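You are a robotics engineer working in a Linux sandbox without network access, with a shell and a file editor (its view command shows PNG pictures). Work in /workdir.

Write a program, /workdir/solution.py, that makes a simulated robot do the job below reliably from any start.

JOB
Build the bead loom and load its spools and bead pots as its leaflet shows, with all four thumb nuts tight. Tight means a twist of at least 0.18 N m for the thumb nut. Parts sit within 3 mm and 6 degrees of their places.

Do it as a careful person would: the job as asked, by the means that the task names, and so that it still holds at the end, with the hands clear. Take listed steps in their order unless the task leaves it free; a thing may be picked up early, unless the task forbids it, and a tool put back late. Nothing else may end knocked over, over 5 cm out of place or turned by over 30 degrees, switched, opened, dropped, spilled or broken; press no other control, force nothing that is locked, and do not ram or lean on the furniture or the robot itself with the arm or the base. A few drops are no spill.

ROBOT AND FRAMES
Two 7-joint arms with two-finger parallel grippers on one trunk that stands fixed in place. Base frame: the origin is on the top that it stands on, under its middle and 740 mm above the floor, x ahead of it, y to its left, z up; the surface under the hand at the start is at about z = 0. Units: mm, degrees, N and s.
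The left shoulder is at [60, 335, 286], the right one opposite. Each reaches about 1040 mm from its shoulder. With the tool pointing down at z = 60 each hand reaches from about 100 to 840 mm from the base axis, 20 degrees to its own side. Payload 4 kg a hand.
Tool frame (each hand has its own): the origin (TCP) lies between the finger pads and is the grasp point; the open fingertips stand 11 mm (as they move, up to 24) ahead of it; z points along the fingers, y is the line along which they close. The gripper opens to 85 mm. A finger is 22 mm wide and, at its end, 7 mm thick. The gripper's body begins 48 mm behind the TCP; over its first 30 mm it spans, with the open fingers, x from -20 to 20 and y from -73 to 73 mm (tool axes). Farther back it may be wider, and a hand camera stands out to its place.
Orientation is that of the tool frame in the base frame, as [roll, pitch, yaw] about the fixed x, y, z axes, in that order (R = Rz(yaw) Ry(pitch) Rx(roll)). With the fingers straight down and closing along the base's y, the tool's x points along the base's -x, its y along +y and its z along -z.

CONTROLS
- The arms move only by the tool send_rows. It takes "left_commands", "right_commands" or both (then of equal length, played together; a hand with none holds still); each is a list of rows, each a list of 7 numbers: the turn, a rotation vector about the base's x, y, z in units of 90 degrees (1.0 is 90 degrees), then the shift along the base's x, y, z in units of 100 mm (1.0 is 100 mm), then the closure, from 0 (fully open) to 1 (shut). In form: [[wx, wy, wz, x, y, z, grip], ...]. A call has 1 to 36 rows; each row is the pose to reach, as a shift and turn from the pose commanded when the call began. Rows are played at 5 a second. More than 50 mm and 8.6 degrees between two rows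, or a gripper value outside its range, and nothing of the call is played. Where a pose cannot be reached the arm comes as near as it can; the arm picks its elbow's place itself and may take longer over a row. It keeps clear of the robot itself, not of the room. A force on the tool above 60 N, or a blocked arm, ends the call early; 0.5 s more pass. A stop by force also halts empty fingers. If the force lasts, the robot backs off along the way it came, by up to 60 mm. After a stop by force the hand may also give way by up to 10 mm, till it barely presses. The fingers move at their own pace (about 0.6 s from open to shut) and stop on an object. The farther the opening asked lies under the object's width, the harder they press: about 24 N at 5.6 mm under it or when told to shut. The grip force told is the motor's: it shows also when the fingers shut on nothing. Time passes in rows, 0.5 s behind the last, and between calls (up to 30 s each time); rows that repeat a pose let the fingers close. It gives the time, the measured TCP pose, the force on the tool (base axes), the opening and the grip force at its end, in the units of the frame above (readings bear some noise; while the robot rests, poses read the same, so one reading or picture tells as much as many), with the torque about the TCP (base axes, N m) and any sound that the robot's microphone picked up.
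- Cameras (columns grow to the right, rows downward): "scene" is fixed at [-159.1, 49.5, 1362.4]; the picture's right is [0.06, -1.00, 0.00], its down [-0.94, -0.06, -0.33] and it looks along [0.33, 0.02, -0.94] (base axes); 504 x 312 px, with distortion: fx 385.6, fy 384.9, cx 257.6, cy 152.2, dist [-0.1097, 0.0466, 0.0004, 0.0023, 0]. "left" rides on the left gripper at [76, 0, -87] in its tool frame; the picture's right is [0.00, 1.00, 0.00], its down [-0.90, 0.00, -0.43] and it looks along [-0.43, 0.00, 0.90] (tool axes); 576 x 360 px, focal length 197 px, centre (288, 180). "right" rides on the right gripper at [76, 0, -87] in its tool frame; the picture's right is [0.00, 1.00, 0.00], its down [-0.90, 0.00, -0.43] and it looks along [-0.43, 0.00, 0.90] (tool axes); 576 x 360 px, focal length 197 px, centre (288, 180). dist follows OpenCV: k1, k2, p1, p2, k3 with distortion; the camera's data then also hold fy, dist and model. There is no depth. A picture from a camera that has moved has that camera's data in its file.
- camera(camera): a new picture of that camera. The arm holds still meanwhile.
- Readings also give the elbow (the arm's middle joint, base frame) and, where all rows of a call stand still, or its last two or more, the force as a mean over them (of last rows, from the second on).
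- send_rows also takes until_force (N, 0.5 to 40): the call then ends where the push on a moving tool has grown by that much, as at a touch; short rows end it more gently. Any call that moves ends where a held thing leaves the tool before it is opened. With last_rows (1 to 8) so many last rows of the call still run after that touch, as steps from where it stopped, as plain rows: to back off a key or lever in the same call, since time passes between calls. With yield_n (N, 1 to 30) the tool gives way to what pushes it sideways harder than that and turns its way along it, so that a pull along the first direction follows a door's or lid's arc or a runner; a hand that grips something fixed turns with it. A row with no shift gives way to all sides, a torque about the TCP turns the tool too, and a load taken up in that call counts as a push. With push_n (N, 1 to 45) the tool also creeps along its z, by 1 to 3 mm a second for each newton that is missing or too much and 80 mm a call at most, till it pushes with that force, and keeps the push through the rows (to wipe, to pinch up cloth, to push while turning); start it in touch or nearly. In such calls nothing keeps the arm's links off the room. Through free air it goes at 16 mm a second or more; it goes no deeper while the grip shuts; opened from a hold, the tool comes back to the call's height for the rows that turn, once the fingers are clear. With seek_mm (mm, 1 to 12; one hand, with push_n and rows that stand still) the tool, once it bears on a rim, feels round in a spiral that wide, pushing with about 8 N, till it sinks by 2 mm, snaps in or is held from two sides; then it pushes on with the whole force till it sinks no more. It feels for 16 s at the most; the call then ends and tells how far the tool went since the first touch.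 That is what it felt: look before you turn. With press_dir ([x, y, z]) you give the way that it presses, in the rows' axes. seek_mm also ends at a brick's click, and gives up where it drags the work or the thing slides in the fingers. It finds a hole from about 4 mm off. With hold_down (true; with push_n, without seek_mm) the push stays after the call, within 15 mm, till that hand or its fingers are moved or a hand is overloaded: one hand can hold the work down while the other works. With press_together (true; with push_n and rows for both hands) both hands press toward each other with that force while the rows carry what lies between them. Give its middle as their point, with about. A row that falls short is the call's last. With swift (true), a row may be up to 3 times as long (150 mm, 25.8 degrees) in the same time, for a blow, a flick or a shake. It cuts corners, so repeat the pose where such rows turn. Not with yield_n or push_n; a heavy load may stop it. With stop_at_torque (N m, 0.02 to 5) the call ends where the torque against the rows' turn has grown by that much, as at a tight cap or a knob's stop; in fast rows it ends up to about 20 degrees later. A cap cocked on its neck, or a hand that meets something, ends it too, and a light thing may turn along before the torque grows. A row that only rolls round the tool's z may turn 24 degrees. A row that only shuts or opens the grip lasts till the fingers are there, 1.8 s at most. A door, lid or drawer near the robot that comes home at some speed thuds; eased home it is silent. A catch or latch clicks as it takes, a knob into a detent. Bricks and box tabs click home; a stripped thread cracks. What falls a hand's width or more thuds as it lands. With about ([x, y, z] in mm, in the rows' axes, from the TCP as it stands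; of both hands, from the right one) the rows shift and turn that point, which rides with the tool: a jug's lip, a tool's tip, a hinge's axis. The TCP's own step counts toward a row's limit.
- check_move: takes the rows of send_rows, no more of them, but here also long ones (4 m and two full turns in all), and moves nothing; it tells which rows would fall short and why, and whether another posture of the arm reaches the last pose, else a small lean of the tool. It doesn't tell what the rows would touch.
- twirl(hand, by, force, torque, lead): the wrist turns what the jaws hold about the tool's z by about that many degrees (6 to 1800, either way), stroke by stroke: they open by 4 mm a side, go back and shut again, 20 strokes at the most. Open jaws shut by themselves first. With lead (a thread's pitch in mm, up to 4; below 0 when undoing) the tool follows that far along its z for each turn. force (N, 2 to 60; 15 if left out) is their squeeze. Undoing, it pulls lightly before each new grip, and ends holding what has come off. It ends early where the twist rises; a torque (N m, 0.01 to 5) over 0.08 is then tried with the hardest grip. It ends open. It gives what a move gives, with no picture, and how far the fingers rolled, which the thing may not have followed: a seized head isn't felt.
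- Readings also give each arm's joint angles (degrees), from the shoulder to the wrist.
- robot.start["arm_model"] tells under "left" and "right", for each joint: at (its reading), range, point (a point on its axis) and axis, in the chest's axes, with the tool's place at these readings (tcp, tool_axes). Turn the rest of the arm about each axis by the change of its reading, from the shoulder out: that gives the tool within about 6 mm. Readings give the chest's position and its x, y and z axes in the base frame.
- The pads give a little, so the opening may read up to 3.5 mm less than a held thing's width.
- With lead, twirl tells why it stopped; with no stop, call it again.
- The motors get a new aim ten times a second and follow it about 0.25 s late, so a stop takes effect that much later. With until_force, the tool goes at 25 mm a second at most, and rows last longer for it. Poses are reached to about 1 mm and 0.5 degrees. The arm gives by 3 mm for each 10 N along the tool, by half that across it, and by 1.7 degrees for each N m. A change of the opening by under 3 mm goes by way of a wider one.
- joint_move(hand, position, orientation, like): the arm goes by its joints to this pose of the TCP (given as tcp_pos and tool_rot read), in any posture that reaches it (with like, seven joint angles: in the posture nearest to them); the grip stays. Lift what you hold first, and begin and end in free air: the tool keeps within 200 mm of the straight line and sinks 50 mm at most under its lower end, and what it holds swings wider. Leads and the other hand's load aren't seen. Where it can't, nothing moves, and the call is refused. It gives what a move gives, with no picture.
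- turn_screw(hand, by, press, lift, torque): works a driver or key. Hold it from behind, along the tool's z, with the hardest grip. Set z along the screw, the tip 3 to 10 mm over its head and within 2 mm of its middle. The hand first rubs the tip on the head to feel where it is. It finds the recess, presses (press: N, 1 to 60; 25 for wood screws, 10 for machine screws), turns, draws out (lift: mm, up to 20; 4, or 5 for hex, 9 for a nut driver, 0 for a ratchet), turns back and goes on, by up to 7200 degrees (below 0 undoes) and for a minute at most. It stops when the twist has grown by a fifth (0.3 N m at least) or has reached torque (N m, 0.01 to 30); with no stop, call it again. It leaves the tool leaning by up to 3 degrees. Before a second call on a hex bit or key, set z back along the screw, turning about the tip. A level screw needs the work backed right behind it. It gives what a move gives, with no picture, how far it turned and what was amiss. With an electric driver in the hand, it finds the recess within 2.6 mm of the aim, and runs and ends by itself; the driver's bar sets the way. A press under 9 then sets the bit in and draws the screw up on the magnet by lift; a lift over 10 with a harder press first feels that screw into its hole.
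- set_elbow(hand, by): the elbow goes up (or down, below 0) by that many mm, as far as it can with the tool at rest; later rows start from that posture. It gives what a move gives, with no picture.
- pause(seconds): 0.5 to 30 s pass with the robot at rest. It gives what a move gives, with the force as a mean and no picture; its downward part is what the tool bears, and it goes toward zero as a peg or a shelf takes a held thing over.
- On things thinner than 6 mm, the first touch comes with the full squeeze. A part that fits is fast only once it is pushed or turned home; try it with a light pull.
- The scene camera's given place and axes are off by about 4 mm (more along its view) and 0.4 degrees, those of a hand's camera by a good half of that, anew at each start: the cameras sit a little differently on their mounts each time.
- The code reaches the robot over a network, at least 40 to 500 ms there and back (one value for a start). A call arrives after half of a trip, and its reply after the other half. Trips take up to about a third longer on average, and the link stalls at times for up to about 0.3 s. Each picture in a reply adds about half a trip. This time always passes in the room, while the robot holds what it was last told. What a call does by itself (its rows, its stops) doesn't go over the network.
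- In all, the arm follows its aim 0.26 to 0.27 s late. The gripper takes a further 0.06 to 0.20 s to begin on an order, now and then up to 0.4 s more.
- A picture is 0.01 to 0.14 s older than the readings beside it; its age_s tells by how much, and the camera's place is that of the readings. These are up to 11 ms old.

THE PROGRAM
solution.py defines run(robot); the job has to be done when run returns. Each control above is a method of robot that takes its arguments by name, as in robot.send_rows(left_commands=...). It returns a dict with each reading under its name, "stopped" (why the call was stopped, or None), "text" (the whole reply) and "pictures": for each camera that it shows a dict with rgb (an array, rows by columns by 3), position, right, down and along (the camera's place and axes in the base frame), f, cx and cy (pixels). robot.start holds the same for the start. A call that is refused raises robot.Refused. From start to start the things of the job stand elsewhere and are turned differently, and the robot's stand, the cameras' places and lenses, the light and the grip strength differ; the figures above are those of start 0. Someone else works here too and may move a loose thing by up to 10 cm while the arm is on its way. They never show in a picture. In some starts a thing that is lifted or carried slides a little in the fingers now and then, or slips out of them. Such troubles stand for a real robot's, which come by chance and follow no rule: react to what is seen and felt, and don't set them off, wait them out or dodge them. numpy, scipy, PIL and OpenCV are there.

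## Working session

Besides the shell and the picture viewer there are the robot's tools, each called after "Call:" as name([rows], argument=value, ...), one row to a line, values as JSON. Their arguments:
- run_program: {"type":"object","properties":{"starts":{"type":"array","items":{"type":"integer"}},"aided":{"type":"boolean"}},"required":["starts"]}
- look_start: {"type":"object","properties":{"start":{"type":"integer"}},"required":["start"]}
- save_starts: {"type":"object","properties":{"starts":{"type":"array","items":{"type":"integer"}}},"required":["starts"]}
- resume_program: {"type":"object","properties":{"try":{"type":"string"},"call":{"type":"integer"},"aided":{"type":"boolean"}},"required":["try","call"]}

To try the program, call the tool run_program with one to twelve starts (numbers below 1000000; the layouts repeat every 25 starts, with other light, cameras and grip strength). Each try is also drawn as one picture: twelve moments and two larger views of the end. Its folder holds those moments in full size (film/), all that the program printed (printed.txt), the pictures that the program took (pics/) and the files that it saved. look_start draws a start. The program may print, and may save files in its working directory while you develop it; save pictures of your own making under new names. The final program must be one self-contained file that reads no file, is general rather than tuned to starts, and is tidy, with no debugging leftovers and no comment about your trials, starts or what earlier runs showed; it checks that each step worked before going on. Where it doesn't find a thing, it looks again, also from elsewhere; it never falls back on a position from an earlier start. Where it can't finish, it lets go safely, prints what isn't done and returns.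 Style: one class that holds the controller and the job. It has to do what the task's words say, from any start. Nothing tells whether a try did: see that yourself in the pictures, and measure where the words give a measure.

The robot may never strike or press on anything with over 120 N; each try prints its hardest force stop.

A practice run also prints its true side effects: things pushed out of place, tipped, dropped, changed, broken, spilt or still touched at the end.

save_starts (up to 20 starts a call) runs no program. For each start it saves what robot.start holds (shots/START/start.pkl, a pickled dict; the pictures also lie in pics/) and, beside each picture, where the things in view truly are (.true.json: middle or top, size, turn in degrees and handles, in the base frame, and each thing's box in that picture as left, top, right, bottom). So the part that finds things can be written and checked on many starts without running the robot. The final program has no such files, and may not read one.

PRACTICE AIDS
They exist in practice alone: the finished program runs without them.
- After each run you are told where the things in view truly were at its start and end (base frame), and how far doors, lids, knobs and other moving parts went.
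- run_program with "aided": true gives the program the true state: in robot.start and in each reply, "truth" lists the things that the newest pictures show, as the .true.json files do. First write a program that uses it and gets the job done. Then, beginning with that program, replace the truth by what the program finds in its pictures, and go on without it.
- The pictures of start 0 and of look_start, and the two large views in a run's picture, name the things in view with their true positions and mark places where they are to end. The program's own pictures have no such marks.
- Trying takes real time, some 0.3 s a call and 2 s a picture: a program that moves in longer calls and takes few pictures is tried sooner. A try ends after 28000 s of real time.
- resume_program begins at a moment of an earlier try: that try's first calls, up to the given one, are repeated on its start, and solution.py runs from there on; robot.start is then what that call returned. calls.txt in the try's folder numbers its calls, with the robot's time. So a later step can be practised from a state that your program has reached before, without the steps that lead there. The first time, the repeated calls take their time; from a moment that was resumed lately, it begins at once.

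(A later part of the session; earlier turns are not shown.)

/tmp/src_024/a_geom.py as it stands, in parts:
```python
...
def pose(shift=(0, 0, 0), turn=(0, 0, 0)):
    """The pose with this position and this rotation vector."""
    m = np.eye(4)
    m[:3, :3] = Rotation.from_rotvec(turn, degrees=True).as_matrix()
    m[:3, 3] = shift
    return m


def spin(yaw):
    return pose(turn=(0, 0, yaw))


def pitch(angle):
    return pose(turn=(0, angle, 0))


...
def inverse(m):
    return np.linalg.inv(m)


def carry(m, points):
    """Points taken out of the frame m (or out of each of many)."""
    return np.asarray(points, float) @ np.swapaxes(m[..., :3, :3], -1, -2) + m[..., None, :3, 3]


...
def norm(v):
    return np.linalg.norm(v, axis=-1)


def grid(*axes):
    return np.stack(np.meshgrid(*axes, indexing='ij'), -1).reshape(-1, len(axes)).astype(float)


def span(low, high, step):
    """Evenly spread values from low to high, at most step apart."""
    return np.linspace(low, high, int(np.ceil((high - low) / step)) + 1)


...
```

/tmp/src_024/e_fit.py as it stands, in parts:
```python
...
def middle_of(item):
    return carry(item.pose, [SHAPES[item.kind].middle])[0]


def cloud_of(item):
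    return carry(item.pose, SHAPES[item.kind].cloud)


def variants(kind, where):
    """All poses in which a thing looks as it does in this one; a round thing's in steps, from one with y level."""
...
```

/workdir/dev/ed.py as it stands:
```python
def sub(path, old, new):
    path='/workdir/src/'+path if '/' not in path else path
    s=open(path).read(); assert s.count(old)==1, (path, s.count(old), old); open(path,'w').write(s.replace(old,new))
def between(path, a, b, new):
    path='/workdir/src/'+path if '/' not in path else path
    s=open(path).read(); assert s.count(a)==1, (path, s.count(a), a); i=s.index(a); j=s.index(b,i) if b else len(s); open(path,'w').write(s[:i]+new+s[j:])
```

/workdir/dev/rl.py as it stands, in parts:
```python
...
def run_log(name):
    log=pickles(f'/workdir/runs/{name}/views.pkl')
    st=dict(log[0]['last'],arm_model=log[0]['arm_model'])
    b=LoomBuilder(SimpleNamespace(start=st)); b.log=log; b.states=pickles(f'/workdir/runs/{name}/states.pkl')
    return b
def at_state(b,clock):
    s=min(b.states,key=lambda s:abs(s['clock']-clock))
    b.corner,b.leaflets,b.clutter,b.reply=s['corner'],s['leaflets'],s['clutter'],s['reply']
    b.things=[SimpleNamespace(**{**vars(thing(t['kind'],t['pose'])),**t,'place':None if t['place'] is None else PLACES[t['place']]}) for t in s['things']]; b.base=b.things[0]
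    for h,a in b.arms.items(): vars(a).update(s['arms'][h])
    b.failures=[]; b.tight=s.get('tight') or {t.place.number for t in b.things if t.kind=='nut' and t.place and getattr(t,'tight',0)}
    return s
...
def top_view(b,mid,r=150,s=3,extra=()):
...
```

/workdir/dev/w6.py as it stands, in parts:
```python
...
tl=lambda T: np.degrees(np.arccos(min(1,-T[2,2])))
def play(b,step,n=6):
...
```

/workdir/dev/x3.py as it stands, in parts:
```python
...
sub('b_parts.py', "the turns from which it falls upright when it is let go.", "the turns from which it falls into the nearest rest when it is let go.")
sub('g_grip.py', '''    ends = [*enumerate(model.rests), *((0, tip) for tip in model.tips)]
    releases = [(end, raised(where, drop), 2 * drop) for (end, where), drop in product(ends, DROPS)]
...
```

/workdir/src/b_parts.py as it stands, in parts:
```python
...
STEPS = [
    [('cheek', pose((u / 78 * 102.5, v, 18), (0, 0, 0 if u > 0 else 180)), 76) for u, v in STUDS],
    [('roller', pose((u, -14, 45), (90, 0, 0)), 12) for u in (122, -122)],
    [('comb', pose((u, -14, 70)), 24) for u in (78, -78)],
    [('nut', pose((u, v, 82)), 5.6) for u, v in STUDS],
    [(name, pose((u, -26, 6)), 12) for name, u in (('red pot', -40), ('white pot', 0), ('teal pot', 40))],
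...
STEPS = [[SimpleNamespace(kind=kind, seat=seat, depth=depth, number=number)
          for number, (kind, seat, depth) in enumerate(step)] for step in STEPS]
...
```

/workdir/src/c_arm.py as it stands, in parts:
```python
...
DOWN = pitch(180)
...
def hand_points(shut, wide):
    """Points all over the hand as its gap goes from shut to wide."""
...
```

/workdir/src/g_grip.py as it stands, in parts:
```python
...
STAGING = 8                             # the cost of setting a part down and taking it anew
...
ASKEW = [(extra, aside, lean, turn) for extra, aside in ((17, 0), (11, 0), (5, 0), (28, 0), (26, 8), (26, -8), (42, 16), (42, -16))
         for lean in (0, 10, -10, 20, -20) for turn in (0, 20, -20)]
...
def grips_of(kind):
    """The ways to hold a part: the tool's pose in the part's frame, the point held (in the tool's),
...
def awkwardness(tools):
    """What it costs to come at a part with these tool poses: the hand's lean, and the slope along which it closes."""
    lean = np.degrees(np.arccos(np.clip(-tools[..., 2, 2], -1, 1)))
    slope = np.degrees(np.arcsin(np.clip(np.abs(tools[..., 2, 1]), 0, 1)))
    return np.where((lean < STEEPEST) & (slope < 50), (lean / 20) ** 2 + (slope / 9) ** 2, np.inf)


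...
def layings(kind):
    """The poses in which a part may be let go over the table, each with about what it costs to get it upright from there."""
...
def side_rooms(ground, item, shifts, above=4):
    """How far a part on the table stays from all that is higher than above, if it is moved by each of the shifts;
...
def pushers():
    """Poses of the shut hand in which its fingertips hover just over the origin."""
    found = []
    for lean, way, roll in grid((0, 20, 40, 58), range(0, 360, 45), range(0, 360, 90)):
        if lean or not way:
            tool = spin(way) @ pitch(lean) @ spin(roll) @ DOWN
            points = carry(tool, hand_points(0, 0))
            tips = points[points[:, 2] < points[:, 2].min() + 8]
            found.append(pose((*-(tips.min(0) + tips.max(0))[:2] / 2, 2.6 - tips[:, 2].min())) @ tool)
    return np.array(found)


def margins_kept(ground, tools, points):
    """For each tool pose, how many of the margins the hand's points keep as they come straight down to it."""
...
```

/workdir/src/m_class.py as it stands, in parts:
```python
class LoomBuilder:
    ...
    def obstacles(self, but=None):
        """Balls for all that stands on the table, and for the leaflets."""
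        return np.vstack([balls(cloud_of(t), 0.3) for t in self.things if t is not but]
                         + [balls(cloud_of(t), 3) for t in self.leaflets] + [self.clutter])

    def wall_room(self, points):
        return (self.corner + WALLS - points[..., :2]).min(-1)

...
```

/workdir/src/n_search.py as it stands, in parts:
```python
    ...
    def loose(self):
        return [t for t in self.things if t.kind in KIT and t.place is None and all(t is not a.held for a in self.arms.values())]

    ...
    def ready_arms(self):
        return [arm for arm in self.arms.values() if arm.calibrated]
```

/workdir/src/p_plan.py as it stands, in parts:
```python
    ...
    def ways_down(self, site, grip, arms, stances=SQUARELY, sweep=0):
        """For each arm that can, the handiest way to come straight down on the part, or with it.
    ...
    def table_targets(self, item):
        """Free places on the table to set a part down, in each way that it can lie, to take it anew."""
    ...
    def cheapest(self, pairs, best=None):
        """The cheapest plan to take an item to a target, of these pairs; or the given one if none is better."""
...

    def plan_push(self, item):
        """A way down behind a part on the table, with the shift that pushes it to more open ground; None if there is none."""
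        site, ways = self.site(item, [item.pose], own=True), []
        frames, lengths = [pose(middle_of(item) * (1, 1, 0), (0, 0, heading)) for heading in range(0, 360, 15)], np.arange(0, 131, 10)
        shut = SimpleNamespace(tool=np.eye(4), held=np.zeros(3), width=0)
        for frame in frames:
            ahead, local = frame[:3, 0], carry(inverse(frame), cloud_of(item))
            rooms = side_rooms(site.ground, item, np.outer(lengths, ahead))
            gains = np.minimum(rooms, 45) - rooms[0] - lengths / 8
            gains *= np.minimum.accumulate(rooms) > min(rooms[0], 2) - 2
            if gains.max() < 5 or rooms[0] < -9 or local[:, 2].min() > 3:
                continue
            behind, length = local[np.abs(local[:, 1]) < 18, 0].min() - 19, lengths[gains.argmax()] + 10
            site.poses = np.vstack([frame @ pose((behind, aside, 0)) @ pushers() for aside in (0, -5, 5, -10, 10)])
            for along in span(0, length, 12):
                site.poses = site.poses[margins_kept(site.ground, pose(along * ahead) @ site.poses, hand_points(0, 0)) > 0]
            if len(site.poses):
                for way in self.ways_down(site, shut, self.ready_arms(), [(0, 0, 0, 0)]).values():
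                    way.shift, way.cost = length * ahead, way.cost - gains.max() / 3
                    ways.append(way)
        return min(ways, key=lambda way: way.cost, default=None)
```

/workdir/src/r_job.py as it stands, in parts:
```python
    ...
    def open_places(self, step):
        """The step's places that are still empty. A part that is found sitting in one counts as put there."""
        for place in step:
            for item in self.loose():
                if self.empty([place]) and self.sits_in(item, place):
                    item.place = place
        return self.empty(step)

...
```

```bash
cd /workdir && cat src/n_search.py src/f_find.py; cat dev/w6.py dev/rl.py dev/load.py | head -120
```

```text
    # ------------------------------------------------------------ finding the kit

    def lacking(self):
        return KIT + Counter(rack=1) - Counter(t.kind for t in self.things)

    def loose(self):
        return [t for t in self.things if t.kind in KIT and t.place is None and all(t is not a.held for a in self.arms.values())]

    def empty(self, places):
        return [place for place in places if all(t.place is not place for t in self.things)]

    def forget(self, item):
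        self.things = [t for t in self.things if t is not item]

    def cells_round(self, points, radius):
        cells = self.table_cells(min(radius / 3, 30), widen=60)
        return cells[KDTree(np.atleast_2d(points)[:, :2]).query(cells[:, :2])[0] < radius]

    def calibrate(self, items):
        """Finds from the first look round how the cameras sit on the hands."""
        fit_mounts(items, self.views, self.things)
        for arm in self.arms.values():
            own = [view for view in self.views if view.arm is arm]
            arm.calibrated = sum(len(best_views(item, own, 3)) for item in items if own) > 2
        for view in self.views:
            self.aim_view(view)

    def find_kit(self):
        """Looks over the table for the base, the leaflets and the parts. Returns whether the base is there."""
        arms, cells = list(self.arms.values()), self.table_cells(30)
        for height in (195, 240):
            self.views += self.look_over(cells, 3, arms, most=22, height=height)
            for arm in arms:
                arm.tint = mat_tint([view for view in self.views if view.arm is arm], self.corner, arm.tint)
            maps = table_maps(self.views, np.array([self.corner - MAT - 30, self.corner - 10]))
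            places = likely_poses(maps, 'base', SHAPES['base'].rests[0], 1)
            if places:
                self.base = thing('base', places[0][1])
                self.things = [self.base]
                self.calibrate(self.things)
                if judged(self.base, self.views, []).score > LIKELY:
                    break
        else:
            return False
        corner = find_mat(self.views)
        self.corner = self.corner if corner is None else corner
        self.find_leaflets()
        for arm in arms:
            own = [view for view in self.views if view.arm is arm]
            self.views += self.look_over(self.cells_round(middle_of(self.base), 150), 3, [arm], own, most=3)
        self.calibrate([self.base])
        maps = table_maps(self.views, cells)
        self.find_lacking(maps)
        self.calibrate([t for t in self.things if resting(t)])
        spots = odd_spots(maps)
        spots = spots[spots[:, 1] < self.corner[1] + NEIGHBOUR]
        known = KDTree(np.vstack([cloud_of(t)[:, :2] for t in self.things]))
        self.clutter = balls(np.c_[spots, np.full(len(spots), 6)][known.query(spots)[0] > 10], 3)
        return True

    def find_leaflets(self):
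        self.leaflets, slack = [], np.array([12, 15, 1e-3, 1e-3, 1e-3, 1e-3])
        for leaflet in LEAFLETS:
            fits = [fit(t, best_views(t, self.views, 6), self.things, slack, (9, 6, 4, 2, 1.5))
                    for t in self.leaflet_places(leaflet, (-16, 0), span(-60, 60, 20))]
            best = max(fits, key=lambda t: t.support)
            self.leaflets += [thing('leaflet', pose((0, y, 0)) @ best.pose) for y in (-10, 10)]

    def find_lacking(self, maps, guesses=(), doubted=()):
        """Finds lacking things in the maps. Doubtful ones count only after a look from near by."""
        found, doubtful = find_things(maps, self.lacking(), self.things, [*guesses, *doubted], SURE)
        self.things += found
        visited = {kind: [] for kind in self.lacking()}
        for item in [*doubted, *doubtful]:
            middle, places = middle_of(item), visited.get(item.kind)
            if self.lacking()[item.kind] and len(places) < 4 and all(norm(middle - place) > 30 for place in places):
                places.append(middle)
                views = self.look_over(middle[None], 4, self.ready_arms(), most=4, height=155, apart=110)
                self.things += find_things(table_maps(views, cloud_of(item)), self.lacking(), self.things, [item], LIKELY)[0]

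    def search(self, cells):
        """Looks over the cells anew: checks the things known to lie there, and finds lacking ones."""
        views = self.look_over(cells, 3, self.ready_arms(), most=len(cells) // 30 + 6, height=175) if len(cells) else []
        if not views:
            return
        region, doubted = KDTree(cells[:, :2]), []

        def within(items):
            return [item for item in items if region.query(middle_of(item)[:2])[0] < 25]

        self.sight_base(views, search=False)
        for item in within(self.loose() + [t for t in self.things if t.kind == 'rack']):
            seen = settled(item, views, self.things)
            if seen.score > LIKELY:
                item.pose = seen.pose
            else:
                self.forget(item)
                doubted.append(item)
        seated = [thing(place.kind, self.base.pose @ raised(place.seat, height))
                  for step in STEPS for place in self.empty(step) for height in span(0, place.depth + THREAD, 6)]
        self.find_lacking(table_maps(views, cells), within(seated), doubted)

    def find_again(self, kind, points):
        """Looks for a part that has gone: round the points, and then all over the table. Returns whether it was found."""
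        count = self.lacking()[kind]
        for cells in (self.cells_round(points, 130), self.table_cells(30, widen=60)):
            if count:
                self.search(cells)
            if self.lacking()[kind] < count:
                return True
        return False

    def move_base(self, where):
        for item in self.things:
            if item.place:
                item.pose = where @ inverse(self.base.pose) @ item.pose
        self.base.pose = where

    def sight_base(self, views, search=True):
        """Corrects the base's place from the views, or finds it anew if it isn't there. Returns whether it was."""
        others = [t for t in self.things if t is not self.base]
        seen = judged(self.base, views, others, reaches=(6, 4, 2, 1.5, 1.5))
        if seen.score > GLIMPSED and (search or seen.seen > 150):
            self.move_base(seen.pose)
            return True
        if search:
            cells = self.cells_round(middle_of(self.base), 250)
            views = self.look_over(cells, 2, self.ready_arms())
            places = likely_poses(table_maps(views, cells), 'base', SHAPES['base'].rests[0], 3)
            fits = [judged(thing('base', where @ spin(yaw)), views, []) for _, where in places for yaw in (0, 180)]
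            best = max([judged(self.base, views, others)] + fits, key=lambda t: t.score)
            if best.score > GLIMPSED:
                self.move_base(best.pose)
        return False

    def ready_arms(self):
        return [arm for arm in self.arms.values() if arm.calibrated]
# ---------------------------------------------------------------- finding things

CELL, LAYER = 2.5, 4.0
SURE, LIKELY = 0.52, 0.4        # scores at which a thing counts as found: anywhere, and on a close look
GLIMPSED = 0.3                  # and at which one picture confirms a known thing
GLARE = np.log(255)
TONES = np.array([[1 / 3, 1, 0], [1 / 3, -1, 1], [1 / 3, 0, -1]], np.float32)


def mat_tint(views, corner, otherwise):
    """The green mat's colour in these views, which all other colours are told from."""
    cells = grid(corner[0] - span(8, MAT[0] - 8, 10), corner[1] - span(8, MAT[1] - 8, 10), [0])
    tones = [np.zeros((0, 3))]
    for view in views:
        pixels, _, clear = sighted(view, cells)
        tones.append(light_at(view, pixels)[clear] @ TONES)
    tones = np.vstack(tones)
    tones = tones[(np.abs(tones[:, 1] + 0.04) < 0.11) & (tones[:, 0] > 3.8)]
    return np.median(tones, 0) if len(tones) > 100 else otherwise


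def likeness(view, light, stuff):
    """How much these pixel values look like the stuff, from 0 to 1."""
    mean, spread = np.array(COLOURS[stuff], np.float32)
    apart = light @ (TONES / spread) - ((view.arm.tint + mean) / spread).astype(np.float32)
    return 1 / (1 + (np.einsum('...k,...k', apart, apart) / 5) ** 2)


def table_maps(views, cells):
    """What the views agree on in level layers over the table round the cells. Layers are made as they are needed."""
    low, high = cells.min(0) - 30, cells.max(0) + 30
    return SimpleNamespace(views=views, xs=np.arange(low[0], high[0], CELL), ys=np.arange(low[1], high[1], CELL), layers={},
                           smooth=[np.log(cv2.GaussianBlur(view.rgb, (0, 0), 0.7) + 10) for view in views])


def map_layer(maps, level):
    """The maps at one height: of the edges' directions, and of each stuff."""
    if level not in maps.layers:
        cells = grid(maps.xs, maps.ys, [level * LAYER]).astype(np.float32)
        sums, total = np.zeros((2 + len(COLOURS), len(cells)), np.float32), np.zeros(len(cells), np.float32)
        for view, light in zip(maps.views, maps.smooth):
            distance = norm(cells - view.camera[:3, 3].astype(np.float32))
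            shown = np.flatnonzero(distance < 520)
            shown = shown[sighted(view, cells[shown])[2]]
            if len(shown):
                around = cells[shown] + 1.5 * np.array([X, -X, Y, -Y])[:, None]
                values = sample(light, project(view.camera, around)[0])
                dx, dy = values[0] - values[1], values[2] - values[3]
                xx, yy, xy = (np.einsum('nk,nk->n', a, b) for a, b in ((dx, dx), (dy, dy), (dx, dy)))
                weight = (250 / np.maximum(distance[shown], 200)) ** 3
                edges = [(xx - yy) / (xx + yy + 0.03), 2 * xy / (xx + yy + 0.03)]
                mean = values.mean(0)
                sums[:, shown] += weight * np.array(edges + [likeness(view, mean, stuff) for stuff in COLOURS])
                total[shown] += weight
        means = (sums / (total + 0.1)).reshape(-1, len(maps.xs), len(maps.ys))
        maps.layers[level] = dict(zip(['along y', 'aslant', *COLOURS], means))
    return maps.layers[level]


def weighted_sum(maps, name, points, weights):
    """The sum of a map's values at the points, for every shift of the points from cell to cell."""
    total = np.zeros((len(maps.xs), len(maps.ys)), np.float32)
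    rows, columns = total.shape
    for (i, j, level), weight in zip(np.round(points / (CELL, CELL, LAYER)).astype(int), weights):
        if abs(i) < rows and abs(j) < columns:
            source = map_layer(maps, max(level, 0))[name][max(i, 0):rows + min(i, 0), max(j, 0):columns + min(j, 0)]
            total[max(-i, 0):rows + min(-i, 0), max(-j, 0):columns + min(-j, 0)] += np.float32(weight) * source
    return total


def likely_poses(maps, kind, rest, count):
    """The places and headings at which a thing lying in this way matches the maps best."""
    item, above = thing(kind, rest), np.array([0.1, 0.1, 400])
    points, along = outline(item, above)
    level = np.flatnonzero(np.abs(along[:, 2]) < 0.7)
    level = level[np.linspace(0, len(level) - 1, min(len(level), 60)).astype(int)]
    points, heading = points[level], np.arctan2(along[level, 1], along[level, 0])
    patches = {stuff: spots[::len(spots) // 8 + 1] for stuff, spots in top_patches(item).items()}
    if SHAPES[kind].round and abs(rest[2, 2]) > 0.99:
        yaws = [0]
    else:
        yaws = span(0, 360, np.degrees(4 / SHAPES[kind].radius))[:-1]
        if any(np.allclose(rest @ flip, spin(180) @ rest, atol=0.1) for flip in SHAPES[kind].flips):
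            yaws = yaws[yaws < 180]
    best, best_yaw = np.zeros((2, len(maps.xs), len(maps.ys)), np.float32)
    for yaw in yaws:
        turned, double = carry(spin(yaw), points), 2 * (heading + np.radians(yaw))
        edges = (weighted_sum(maps, 'along y', turned, -np.cos(double) / len(points))
                 + weighted_sum(maps, 'aslant', turned, -np.sin(double) / len(points)))
        colour = sum(weighted_sum(maps, stuff, carry(spin(yaw), spots), np.full(len(spots), 1 / len(spots)))
                     for stuff, spots in patches.items()) / len(patches)
        score = colour * (edges + 0.1)
        best_yaw[score > best] = yaw
        best = np.maximum(best, score)
    i, j = np.nonzero((best == ndimage.maximum_filter(best, 7)) & (best > 0.04))
    order = np.argsort(-best[i, j])[:count]
    return [(best[a, b], pose((maps.xs[a], maps.ys[b], 0), (0, 0, best_yaw[a, b])) @ rest) for a, b in zip(i[order], j[order])]


def odd_spots(maps):
    """Places where something lies that is neither a mat nor wood."""
    layer = map_layer(maps, 1)
    seen = sum(layer[stuff] for stuff in COLOURS)
    plain = layer['mat'] + layer['grey mat'] + layer['wood']
    i, j = np.nonzero(ndimage.binary_opening(plain < 0.2 * seen, np.ones((2, 2))))
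    return np.c_[maps.xs[i], maps.ys[j]]


def top_patches(item):
    """For each stuff, points just under the thing's surface where it shows from above."""
    model = SHAPES[item.kind]
    cloud = cloud_of(item)
    step = max(model.radius / 30, 1)
    spots = grid(*(span(cloud[:, k].min(), cloud[:, k].max(), step) for k in (0, 1)), [0])
    eye = np.array([0.1, 0.1, 1e4])
    depth = depth_of(item, eye, spots - eye, 1.5)
    spots[:, 2] = eye[2] * (1 - depth.min(0))
    stuffs = np.array([s.stuff for s in model.solids])[depth.argmin(0)]
    shown = np.isfinite(spots[:, 2])
    return {stuff: spots[shown & (stuffs == stuff)] for stuff in set(stuffs[shown])
            if np.sum(shown & (stuffs == stuff)) > 0.03 * shown.sum()}


def colour_match(item, views, others):
    """How well the thing's colours agree with the pictures, from 0 to 1."""
    model = SHAPES[item.kind]
    cloud = cloud_of(item)
    stuffs = np.array([s.stuff for s in model.solids])
    found = {}
    for view in views:
        eye, pixels = view.camera[:3, 3], project(view.camera, cloud)[0].clip(0, SIZE)
        step = max(np.sqrt(np.ptp(pixels, axis=0).prod() / 900), 1)
        rays = pixel_rays(view.camera, grid(*(span(pixels[:, k].min(), pixels[:, k].max(), step) for k in (0, 1))))
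        depth = depth_of(item, eye, rays, 0.8)
        hit = np.isfinite(depth.min(0))
        points, solid = eye + rays[hit] * depth.min(0)[hit, None], depth.argmin(0)[hit]
        pixels, _, clear = sighted(view, points)
        clear &= ~hidden_by(others, eye, points, -1.0)
        for stuff in set(stuffs[solid[clear]]):
            light = light_at(view, pixels[clear & (stuffs[solid] == stuff)])
            glare = 0.6 * (light[:, 0] > GLARE) * (stuff == 'brass')
            found.setdefault(stuff, []).extend(np.maximum(likeness(view, light, stuff), glare))
    share = np.sqrt([len(values) for values in found.values()])
    return float(np.prod([np.mean(values) + 0.02 for values in found.values()] ** (share / share.sum()))) if found else 0.0


def judged(item, views, others, spread=LYING, **options):
    """The thing fitted to its best views, with a score from 0 to 1 for being there."""
    views = best_views(item, views, 6)
    others = [o for o in others if o is not item]
    item = fit(item, views, others, spread, **options)
    item.colour = colour_match(item, views, others) if item.seen else 0.0
    item.score = item.support * np.sqrt(item.colour)
    return item


def overlap(a, b):
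    """Whether two things take up the same room."""
    if norm(middle_of(a) - middle_of(b)) > SHAPES[a.kind].radius + SHAPES[b.kind].radius:
        return False
    return any(inside(SHAPES[q.kind].solids, carry(inverse(q.pose) @ p.pose, SHAPES[p.kind].core)).mean() > 0.2
               for p, q in ((a, b), (b, a)))


def tilt_from(rest, where):
    """The angle between the sides that are up in two poses of a thing."""
    return np.degrees(np.arccos(np.clip(rest[2, :3] @ where[2, :3], -1, 1)))


def resting(item):
    """The thing laid flat on the table, the rack or the base if it nearly lies so, else None."""
    model = SHAPES[item.kind]
    for rest, variant in product(model.rests, variants(item.kind, item.pose)):
        if tilt_from(rest, variant) < 11:
            turn = variant[:3, :3] @ rest[:3, :3].T
            where = spin(np.degrees(np.arctan2(turn[1, 0] - turn[0, 1], turn[0, 0] + turn[1, 1]))) @ rest
            shift = middle_of(item) - carry(where, [model.middle])[0]
            for floor in (0, 14, 18):
                if abs(shift[2] - floor) < 3.5:
                    return thing(item.kind, pose((shift[0], shift[1], floor)) @ where)
    return None


def settled(item, views, others):
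    """The thing fitted in the way that it lies: flat on something, or else leaning."""
    starts, others = [item], [other for other in others if other is not item]
    if SHAPES[item.kind].round and len(SHAPES[item.kind].flips) == 1:
        widest = max(SHAPES[item.kind].solids, key=lambda s: s.half[0] ** 2 * min(s.half[2], 10))
        starts.append(thing(item.kind, item.pose @ pose(2 * widest.centre, (0, 180, 0))))
    found = [judged(resting(item) or item, views, others)]
    for start in starts:
        leaning = judged(start, views, others, LOOSE)
        flat = resting(leaning)
        leaning.score -= (0.12 if flat else 0.04) + max(-1.5 - cloud_of(leaning)[:, 2].min(), 0) / 20
        found += [leaning, judged(flat, views, others)] if flat else [leaning]
    return max(found, key=lambda t: t.score)


def all_rests(kind):
    """The ways in which a thing may lie or lean, on the table or on something low."""
    return [raised(rest, lift) for rest in SHAPES[kind].rests + SHAPES[kind].leans for lift in (0, 8, 16)]


def proposals(maps, kind, rests, known):
    """Things of this kind that the maps suggest, the likeliest first."""
    poses = sorted((p for rest in rests for p in likely_poses(maps, kind, rest, 40)), key=lambda p: -p[0])
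    items = (thing(kind, where) for _, where in poses)
    return (t for t in items if not any(overlap(t, other) for other in known))


def find_things(maps, wanted, known, guesses, least):
    """Looks in the maps for the wanted number of each kind; first as they usually lie, then in any way and where
    they are guessed to be. Returns those that score over least, and the doubtful ones, the likeliest first."""
    found = []

    def choose(candidates, least):
        for item in sorted(candidates, key=lambda t: -t.score):
            lacking = wanted[item.kind] - sum(t.kind == item.kind for t in found)
            if item.score > least and lacking > 0 and not any(overlap(item, t) for t in known + found):
                found.append(item)

    def propose(kind, rests, count):
        return islice(proposals(maps, kind, rests, known + found), count)

    for kind in sorted(+wanted, key=lambda k: -SHAPES[k].radius):
        candidates = [judged(t, maps.views, known + found) for t in propose(kind, SHAPES[kind].rests[:1], wanted[kind] + 6)]
        choose([settled(t, maps.views, known + found) for t in candidates if t.score > LIKELY], SURE)
    candidates = []
    for kind, count in (wanted - Counter(t.kind for t in found)).items():
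        candidates += [settled(t, maps.views, known + found)
                       for t in [*propose(kind, all_rests(kind), 30 * count), *(t for t in guesses if t.kind == kind)]]
    choose(candidates, least)
    doubtful = [t for t in candidates if t.score > 0.25 and not any(overlap(t, other) for other in known + found)]
    return found, sorted(doubtful, key=lambda t: -t.score)


exec(open('/workdir/dev/rl.py').read())
tl=lambda T: np.degrees(np.arccos(min(1,-T[2,2])))
def play(b,step,n=6):
    o=[]
    for _ in range(n):
        places=b.open_places(step)
        if not places: return True,o
        t1=time.process_time(); p=b.plan(places); t1=time.process_time()-t1
        if p is None: o.append(f'NONE {t1:.0f}s'); return False,o
        k=p.item.kind; up=SHAPES[k].rests[0]; a=min(tilt_from(up,p.item.pose@f) for f in SHAPES[k].flips)
        p.item.pose=p.put.tool@inverse(p.grip.tool); p.item.moves+=1
        c=min(tilt_from(up,p.item.pose@f) for f in SHAPES[k].flips)
        o.append(f"{k} {a:.0f}>{'seat' if p.target.place else round(c)} {p.take.arm.hand[0]} c{p.cost:.0f}=g{p.grip.cost}+{p.take.cost:.0f}+{p.put.cost:.0f} t{tl(p.take.tool):.0f}/{tl(p.put.tool):.0f} {t1:.0f}s")
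        if p.target.place: p.item.place=p.target.place
        else:
            rest,v=min(product(SHAPES[k].rests,variants(k,p.item.pose)),key=lambda rv:tilt_from(*rv)); turn=v[:3,:3]@rest[:3,:3].T
            p.item.pose=pose(middle_of(p.item)*(1,1,0),(0,0,np.degrees(np.arctan2(turn[1,0]-turn[0,1],turn[0,0]+turn[1,1]))))@rest
        p.take.arm.parked=False; b.other(p.take.arm).parked=True; b.reply=dict(b.reply); b.reply[p.take.arm.hand+'_joint angles']=p.put.joints
    return not b.open_places(step),o
if False:
  for name,clock,step in (('022_start4',460,0),('022_start7',1450,4),('022_start7',1766,5)):
    b=run_log(name); at_state(b,clock); print(name,*play(b,STEPS[step]),flush=True)
exec(open('/workdir/dev/load.py').read())
PLACES=[p for s in STEPS for p in s]
def pickles(path):
    f=open(path,'rb'); o=[]
    while f.peek(): o.append(pickle.load(f))
    return o
def run_log(name):
    log=pickles(f'/workdir/runs/{name}/views.pkl')
    st=dict(log[0]['last'],arm_model=log[0]['arm_model'])
    b=LoomBuilder(SimpleNamespace(start=st)); b.log=log; b.states=pickles(f'/workdir/runs/{name}/states.pkl')
    return b
def at_state(b,clock):
    s=min(b.states,key=lambda s:abs(s['clock']-clock))
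    b.corner,b.leaflets,b.clutter,b.reply=s['corner'],s['leaflets'],s['clutter'],s['reply']
    b.things=[SimpleNamespace(**{**vars(thing(t['kind'],t['pose'])),**t,'place':None if t['place'] is None else PLACES[t['place']]}) for t in s['things']]; b.base=b.things[0]
    for h,a in b.arms.items(): vars(a).update(s['arms'][h])
    b.failures=[]; b.tight=s.get('tight') or {t.place.number for t in b.things if t.kind=='nut' and t.place and getattr(t,'tight',0)}
    return s
def view_of(b,n):
    l=b.log[n]; a=b.arms[l['hand']]; a.mount=l['mount']; a.tint=l['tint']; a.calibrated=not np.allclose(a.mount,MOUNT); b.corner=l['corner']; b.reply=l['last']
    p=dict(l['pic']); p['rgb']=cv2.imdecode(p['rgb'],1); v=b.make_view(a,p); v.raw=p['rgb']; v.n=n; v.why=l['why']; v.truth=l['truth']; v.things=[]; v.held=None
    for t in l['things']:
        i=thing(t['kind'],t['pose']); i.grip=t['grip']; i.seated=t['seated']; v.things.append(i)
        if t['held']: v.held=i; i.pose=v.tool@i.grip
    return v
def truth_of(v,item):
    c=[t for t in v.truth or [] if KIND.get(t['name'])==item.kind]
    return min(c,key=lambda t:norm(np.array(t['centre'])-middle_of(item))) if c else None
def label(im,s):
    cv2.putText(im,s,(3,12),0,0.42,(0,255,255),1); return im
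def top_view(b,mid,r=150,s=3,extra=()):
    im=np.full((2*r*s,2*r*s,3),40,'u1'); P=np.vstack([np.c_[cloud_of(t),np.full(len(cloud_of(t)),i)] for i,t in enumerate(b.things+b.leaflets)])
    rng=np.random.default_rng(1); col=rng.integers(90,255,(len(b.things)+len(b.leaflets),3))
    px=lambda p:(int((mid[1]-p[1]+r)*s),int((mid[0]-p[0]+r)*s))
    for x,y,z,rad in b.stand: cv2.circle(im,px((x,y)),int(rad*s),(90,90,90),1)
    for p in P[np.argsort(P[:,2])]: cv2.circle(im,px(p),2,(col[int(p[3])]*min(0.5+p[2]/100,1)).tolist(),-1)
    for p in extra: cv2.circle(im,px(p),1,(0,0,255),-1)
    w=b.corner+WALLS; cv2.line(im,px((w[0],-2000)),px((w[0],2000)),(255,255,255)); cv2.line(im,px((-2000,w[1])),px((2000,w[1])),(255,255,255))
    return im
import pickle,glob,time,json,sys
sys.path.insert(0,'/workdir/dev')
from sheet import sheet
exec(''.join(open(f).read() for f in sorted(glob.glob('/workdir/src/[a-y]_*.py'))))
np.set_printoptions(precision=2,suppress=True,linewidth=170)
KIND={'loom base':'base','loom cheek':'cheek','warp roller':'roller','comb bar':'comb','spool pin':'pin','blue thread spool':'blue spool','yellow thread spool':'yellow spool','red bead pot':'red pot','white bead pot':'white pot','teal bead pot':'teal pot','thumb nut':'nut','peg strip':'rack'}
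def load(s):
    d=pickle.load(open(f'/workdir/data/{s}.pkl','rb'))
    b=LoomBuilder(SimpleNamespace(start=d['start'])); b.find_room(); b.start_views=b.views; b.views=[]
    for l in d['log']:
        b.reply=l['last']; v=b.make_view(b.arms[l['hand']],l['pic']); v.raw=l['pic']['rgb']; b.views.append(v)
    b.truth=[t for t in d['things'] if t['name'] in KIND]
    return b
def true_pose(t):
    k=KIND[t['name']]; m=pose(t['centre'],(0,0,t['yaw']))
    if k=='roller': return m@pose(turn=(90,0,0))
    m[2,3]=max(t['foot_top_z'][0],0); return m
def show(im,g=0.75): return (255*(np.clip(im,0,255)/255.)**g).astype('u1')[...,::-1].copy()
def crop(item,v,size=240,others=(),reach=1.5,pad=10,dots=True,g=0.75):
    px,_=project(v.camera,carry(item.pose,SHAPES[item.kind].cloud)); c=(px.max(0)+px.min(0))/2; s=size/((px.max(0)-px.min(0)).max()+pad)
    A=np.array([[s,0,size/2-s*c[0]],[0,s,size/2-s*c[1]]]); rgb=v.rgb if hasattr(v,'rgb') else np.exp(v.light+getattr(v,'balance',0))-10
    im=show(cv2.warpAffine(rgb.astype('f4'),A,(size,size),flags=cv2.INTER_CUBIC),g)
    m=match_edges(item,v,others,reach)
    if m and dots:
        for u,w,o in zip(project(v.camera,m.points)[0],m.strength,m.offset): cv2.circle(im,tuple(np.round(A@[*u,1]).astype(int)),1,(0,255,0) if w>0.3 and abs(o)<0.6 else (0,0,255),-1)
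    return im
def mount_err(arm):
    e=inverse(MOUNT)@arm.mount; return np.r_[e[:3,3],turn_between(np.eye(4),e)]
def pose_err(a,b):
    return np.r_[middle_of(a)-middle_of(b),turn_between(b.pose,a.pose)]
def ready(s):
    b=load(s); F=pickle.load(open(f'/workdir/data/found{s}.pkl','rb'))
    for h,a in b.arms.items():
        a.mount=F['mounts'][h]; a.calibrated=True
        a.tint=mat_tint([v for v in b.views+b.start_views if v.arm is a],b.corner,a.tint)
    for v in b.views: b.aim_view(v)
    b.things=F['things']; b.odd=F['odd']; b.base=b.things[0]
    for t in b.things: t.moves=0; t.place=None; t.misses=0
    return b
```

```bash
cd /workdir && cat > /tmp/t1.py <<'E'
exec(open('/workdir/dev/w6.py').read())
b=run_log('024_start12'); at_state(b,921)
print([ (t.kind,middle_of(t).round(0),t.moves,bool(t.place)) for t in b.things if t.kind=='roller'])
print(b.open_places(STEPS[1]).__len__())
item=[t for t in b.loose() if t.kind=='roller'][0]
tg=b.table_targets(item); print(len(tg),[t.cost for t in tg])
site=b.site(item,variants(item.kind,item.pose),own=True)
n=0
for g in grips_of('roller'):
    if not g.exact:
        w=b.ways_down(site,g,b.ready_arms(),ASKEW)
        if w:
            n+=1
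            if n<6:
                for t in tg[:3]:
                    p=b.ways_down(b.site(item,t.poses),g,b.ready_arms())
                    print(g.cost,{h:round(x.cost,1) for h,x in w.items()},{h:round(x.cost,1) for h,x in p.items()})
print(n)
print(play(b,STEPS[1]))
E
time python /tmp/t1.py 2>&1 | tail -30
```

```text
[('roller', array([344.,  84.,  45.]), 0, True), ('roller', array([ 27., -31.,  12.]), 0, False)]
1
0 []
82
(False, ['NONE 1s'])
real	0m17.695s
user	0m17.517s
sys	0m0.283s
```

```bash
cd /workdir && cat > /tmp/e.py <<'E'
exec(open('/workdir/dev/ed.py').read())
between('p_plan.py','''        obstacles = self.obstacles(item)
        room = KDTree(obstacles[obstacles[:, 2] < 100''','''    def cheapest(self''','''        obstacles = self.obstacles(item)
        taken = KDTree(obstacles[obstacles[:, 2] < 100, :2])
        leeway = np.minimum(norm(cells[:, None, :2] - self.stand[:, :2]).min(1), self.wall_room(cells) + 20)
        room = np.minimum(taken.query(cells[:, :2])[0], leeway - 110)
        appeal = (np.minimum(room - model.radius, 65) + np.minimum(leeway, 260) / 4 - norm(cells[:, :2] - self.corner + (200, 400)) / 20
                  + 100 * (room > model.radius + 8))
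        spots = []
        for i in np.argsort(-appeal):
            if room[i] > 22 and len(spots) < 3 and all(norm(cells[i, :2] - spot[:2]) > 100 for spot in spots):
                spots.append(cells[i] * (1, 1, 0))
        for spot, (where, cost) in product(spots, layings(item.kind)):
            alike = model.flips + [flip @ spin(180) for flip in model.flips if model.round and abs(where[2, 2]) < 0.99]
            poses = np.array([pose(spot, (0, 0, yaw)) @ where @ flip for yaw in range(0, 360, 15) for flip in alike])
            poses = poses[taken.query(carry(poses, model.cloud[::7])[..., :2], distance_upper_bound=9)[0].min(1) > 8]
            if len(poses):
                targets.append(SimpleNamespace(kind=item.kind, place=None, poses=poses, cost=STAGING * (1 + item.moves) + cost))
        return targets

''')
E
cat dev/ed.py; python /tmp/e.py; sed -n '/def table_targets/,/def cheapest/p' src/p_plan.py
cat > /tmp/t1.py <<'E'
exec(open('/workdir/dev/w6.py').read())
b=run_log('024_start12'); at_state(b,921)
print(play(b,STEPS[1]))
b=run_log('022_start7'); at_state(b,1766)
item=[t for t in b.loose() if t.kind=='pin']; print([middle_of(t) for t in item])
item=min(item,key=lambda t:norm(middle_of(t)[:2]-(226,470)))
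cv2.imwrite('/workdir/v/a.png',top_view(b,middle_of(item),r=150,s=2))
print(play(b,STEPS[5]))
E
time python /tmp/t1.py 2>&1 | tail -30
```

```text
def sub(path, old, new):
    path='/workdir/src/'+path if '/' not in path else path
    s=open(path).read(); assert s.count(old)==1, (path, s.count(old), old); open(path,'w').write(s.replace(old,new))
def between(path, a, b, new):
    path='/workdir/src/'+path if '/' not in path else path
    s=open(path).read(); assert s.count(a)==1, (path, s.count(a), a); i=s.index(a); j=s.index(b,i) if b else len(s); open(path,'w').write(s[:i]+new+s[j:])
    def table_targets(self, item):
        """Free places on the table to set a part down, in each way that it can lie, to take it anew."""
        model, targets = SHAPES[item.kind], []
        cells = self.table_cells(20)
        cells = cells[(np.abs(cells[:, :2] - self.corner + (220, 330)) < (180, 270)).all(1)]
        if item.moves:
            cells = cells[norm(cells - middle_of(item)) > 80]
        obstacles = self.obstacles(item)
        taken = KDTree(obstacles[obstacles[:, 2] < 100, :2])
        leeway = np.minimum(norm(cells[:, None, :2] - self.stand[:, :2]).min(1), self.wall_room(cells) + 20)
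        room = np.minimum(taken.query(cells[:, :2])[0], leeway - 110)
        appeal = (np.minimum(room - model.radius, 65) + np.minimum(leeway, 260) / 4 - norm(cells[:, :2] - self.corner + (200, 400)) / 20
                  + 100 * (room > model.radius + 8))
        spots = []
        for i in np.argsort(-appeal):
            if room[i] > 22 and len(spots) < 3 and all(norm(cells[i, :2] - spot[:2]) > 100 for spot in spots):
                spots.append(cells[i] * (1, 1, 0))
        for spot, (where, cost) in product(spots, layings(item.kind)):
            alike = model.flips + [flip @ spin(180) for flip in model.flips if model.round and abs(where[2, 2]) < 0.99]
            poses = np.array([pose(spot, (0, 0, yaw)) @ where @ flip for yaw in range(0, 360, 15) for flip in alike])
            poses = poses[taken.query(carry(poses, model.cloud[::7])[..., :2], distance_upper_bound=9)[0].min(1) > 8]
            if len(poses):
                targets.append(SimpleNamespace(kind=item.kind, place=None, poses=poses, cost=STAGING * (1 + item.moves) + cost))
        return targets

    def cheapest(self, pairs, best=None):
(True, ['roller 0>0 l c22=g5+9+1 t10/0 16s', 'roller 0>seat l c0=g0+0+0 t0/0 0s'])
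[array([212.53, 226.58,  11.01]), array([226.56, 470.81,   6.56])]
(False, ['pin 79>0 r c34=g7+9+10 t18/60 4s', 'pin 0>seat l c1=g0+1+1 t0/0 0s', 'NONE 5s'])
real	0m26.426s
user	0m26.105s
sys	0m0.253s
```

View /workdir/v/a.png

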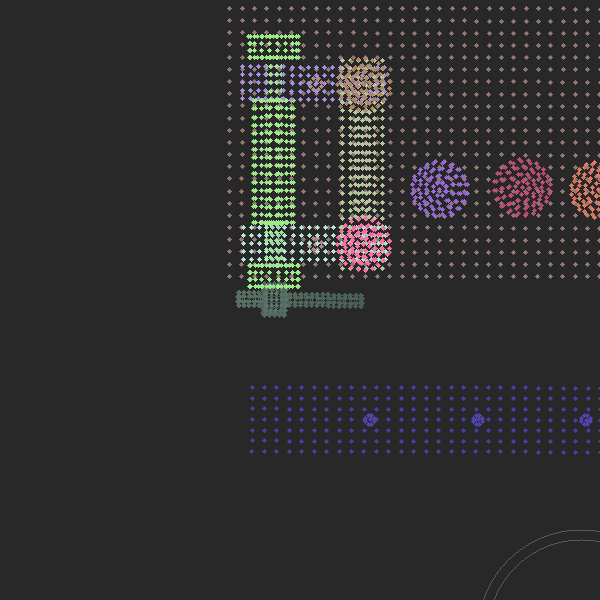

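```bash
cd /workdir && cat > /tmp/t1.py <<'E'
exec(open('/workdir/dev/w6.py').read())
b=run_log('022_start7'); at_state(b,1766)
item=min([t for t in b.loose() if t.kind=='pin'],key=lambda t:norm(middle_of(t)[:2]-(226,470)))
site=b.site(item,[item.pose],own=True)
def pushers2():
    found=[]
    for lean, way, roll in grid((0, 15, 30, 45, 58), range(0, 360, 30), range(0, 360, 45)):
        if lean or not way:
            tool = spin(way) @ pitch(lean) @ spin(roll) @ DOWN
            points = carry(tool, hand_points(0, 0))
            tips = points[points[:, 2] < points[:, 2].min() + 8]
            found.append(pose((*-(tips.min(0) + tips.max(0))[:2] / 2, 2.6 - tips[:, 2].min())) @ tool)
    return np.array(found)
P=pushers2(); print(len(P))
shut = SimpleNamespace(tool=np.eye(4), held=np.zeros(3), width=0)
lengths=np.arange(0,131,10)
for heading in range(0,360,15):
    frame=pose(middle_of(item) * (1, 1, 0), (0, 0, heading))
    ahead, local = frame[:3, 0], carry(inverse(frame), cloud_of(item))
    rooms = side_rooms(site.ground, item, np.outer(lengths, ahead))
    gains = np.minimum(rooms, 45) - rooms[0] - lengths / 8
    gains *= np.minimum.accumulate(rooms) > min(rooms[0], 2) - 2
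    if gains.max()<5: continue
    behind, length = local[np.abs(local[:, 1]) < 18, 0].min() - 19, lengths[gains.argmax()] + 10
    t=time.time()
    site.poses = np.vstack([frame @ pose((behind, aside, 0)) @ P for aside in (0, -5, 5, -10, 10)]); n=[]
    for along in span(0, length, 12):
        site.poses = site.poses[margins_kept(site.ground, pose(along * ahead) @ site.poses, hand_points(0, 0)) > 0]; n.append(len(site.poses))
    w=b.ways_down(site, shut, b.ready_arms(), [(0, 0, 0, 0)]) if len(site.poses) else {}
    print(heading,rooms.round(0),length,n,{h:(round(x.cost),round(tl(x.tool))) for h,x in w.items()}, np.isfinite(awkwardness(site.poses)).sum() if len(site.poses) else 0, round(time.time()-t,1))
E
time python /tmp/t1.py 2>&1 | tail -30
```

```text
392
90 [-3. -3.  2.  3.  3.  4.  5.  9. 16. 25. 34. 44. 54. 64.] 120 [103, 83, 62, 54, 18, 14, 14, 14, 14, 14, 13] {} 13 0.2
105 [-3. -1.  4. 11. 14. 16. 19. 25. 29. 35. 43. 52. 61. 70.] 120 [0, 0, 0, 0, 0, 0, 0, 0, 0, 0, 0] {} 0 0.0
120 [-3.  3.  8. 16. 20. 15. 10.  7. 14. 22. 31. 40. 48. 57.] 130 [0, 0, 0, 0, 0, 0, 0, 0, 0, 0, 0, 0] {} 0 0.0
135 [-3.  5. 12. 16. 11.  4. -4. -7.  1.  8. 15. 22. 30. 39.] 40 [0, 0, 0, 0, 0] {} 0 0.0
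150 [ -3.   6.  15.   9.   3.  -5. -13. -17. -10.  -1.   8.  17.  26.  35.] 30 [0, 0, 0, 0] {} 0 0.0
165 [ -3.   7.  16.   6.  -4. -10. -17. -12.  -3.   7.  15.  25.  36.  45.] 30 [0, 0, 0, 0] {} 0 0.0
180 [ -3.   8.  15.   5.  -6. -15. -17. -15.  -5.   6.  16.  26.  36.  46.] 30 [0, 0, 0, 0] {} 0 0.0
195 [ -3.   7.  16.   6.  -4. -14. -17. -17.  -8.   3.  12.  22.  32.  28.] 30 [0, 0, 0, 0] {} 0 0.0
210 [ -3.   6.  15.   9.   1.  -9. -17. -17. -16.  -7.   2.  11.  20.  11.] 30 [0, 0, 0, 0] {} 0 0.0
225 [ -3.   5.  12.  14.   7.  -1.  -8. -15. -17. -17. -15.  -8.   1.   8.] 40 [0, 0, 0, 0, 0] {} 0 0.0
240 [ -3.   3.   8.  16.  15.  10.   5.  -1.  -6. -11. -16. -17. -17. -17.] 40 [0, 0, 0, 0, 0] {} 0 0.0
255 [-3. -1.  4. 10. 13. 16. 18. 17. 15. 12.  9.  7.  4.  2.] 70 [129, 1, 0, 0, 0, 0, 0] {} 0 0.1
real	0m1.502s
user	0m1.547s
sys	0m0.141s
```

```bash
cd /workdir && cat > /tmp/e.py <<'E'
exec(open('/workdir/dev/ed.py').read())
between('p_plan.py','''    def plan_push(self, item):''',None,'''    def plan_push(self, item):
        """A way down behind a part on the table, with the shift that pushes it to more open ground; None if there is none."""
        site, ways, lengths = self.site(item, [item.pose], own=True), [], np.arange(0, 131, 10)
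        shut = SimpleNamespace(tool=np.eye(4), held=np.zeros(3), width=0)
        for heading in range(0, 360, 15):
            frame = pose(middle_of(item) * (1, 1, 0), (0, 0, heading))
            ahead, local = frame[:3, 0], carry(inverse(frame), cloud_of(item))
            rooms = side_rooms(site.ground, item, np.outer(lengths, ahead))
            gains = np.minimum(rooms, 45) - rooms[0] - lengths / 20
            gains *= np.minimum.accumulate(rooms) > min(rooms[0], 2) - 2
            if gains.max() < 3 or rooms[0] < -9 or local[:, 2].min() > 3:
                continue
            behind = local[np.abs(local[:, 1]) < 18, 0].min() - 19
            site.poses = np.vstack([frame @ pose((behind, aside, 0)) @ pushers() for aside in (0, -5, 5, -10, 10)])
            for k, length in enumerate(lengths[:gains.argmax() + 1] + 10):
                site.poses = site.poses[margins_kept(site.ground, pose(length * ahead) @ site.poses, hand_points(0, 0)) > 0]
                if not len(site.poses):
                    break
                if gains[k] > max(3, *gains[:k + 1] - 0.1):
                    for way in self.ways_down(site, shut, self.ready_arms(), [(0, 0, 0, 0)]).values():
                        way.shift, way.cost = length * ahead, way.cost - gains[k] / 2
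                        ways.append(way)
        return min(ways, key=lambda way: way.cost, default=None)
''')
sub('g_grip.py','grid((0, 20, 40, 58), range(0, 360, 45), range(0, 360, 90))','grid((0, 15, 30, 45, 58), range(0, 360, 30), range(0, 360, 45))')
E
python /tmp/e.py
cat > /tmp/t1.py <<'E'
exec(open('/workdir/dev/w6.py').read())
for name,clock,kind,at in (('022_start7',1766,'pin',(226,470)),('024_start13',1404,'pin',None),('024_start12',921,'roller',None),('024_start11',9999,'teal pot',None)):
    b=run_log(name); at_state(b,clock)
    items=[t for t in b.loose() if t.kind==kind]
    for item in items:
        for _ in range(3):
            t=time.time(); w=b.plan_push(item)
            print(name,middle_of(item).round(0),w and (w.arm.hand,round(w.cost),round(tl(w.tool)),w.shift.round(0)),round(time.time()-t,1))
            if not w: break
            item.pose=pose(w.shift*(1-10/norm(w.shift)))@item.pose
            p=b.cheapest([(item,t) for t in b.table_targets(item)]); print('   ',p and round(p.cost))
            if p: break
E
time python /tmp/t1.py 2>&1 | tail -30
```

```text
022_start7 [213. 227.  11.] None 0.4
022_start7 [227. 471.   7.] ('left', 4, 15, array([ -0., -30.,   0.])) 1.8
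    None
022_start7 [227. 451.   7.] None 0.5
024_start13 [370. 244.   7.] ('left', 0, 0, array([-140.,    0.,    0.])) 2.2
    38
024_start12 [ 27. -31.  12.] None 0.3
real	0m10.944s
user	0m10.699s
sys	0m0.303s
```

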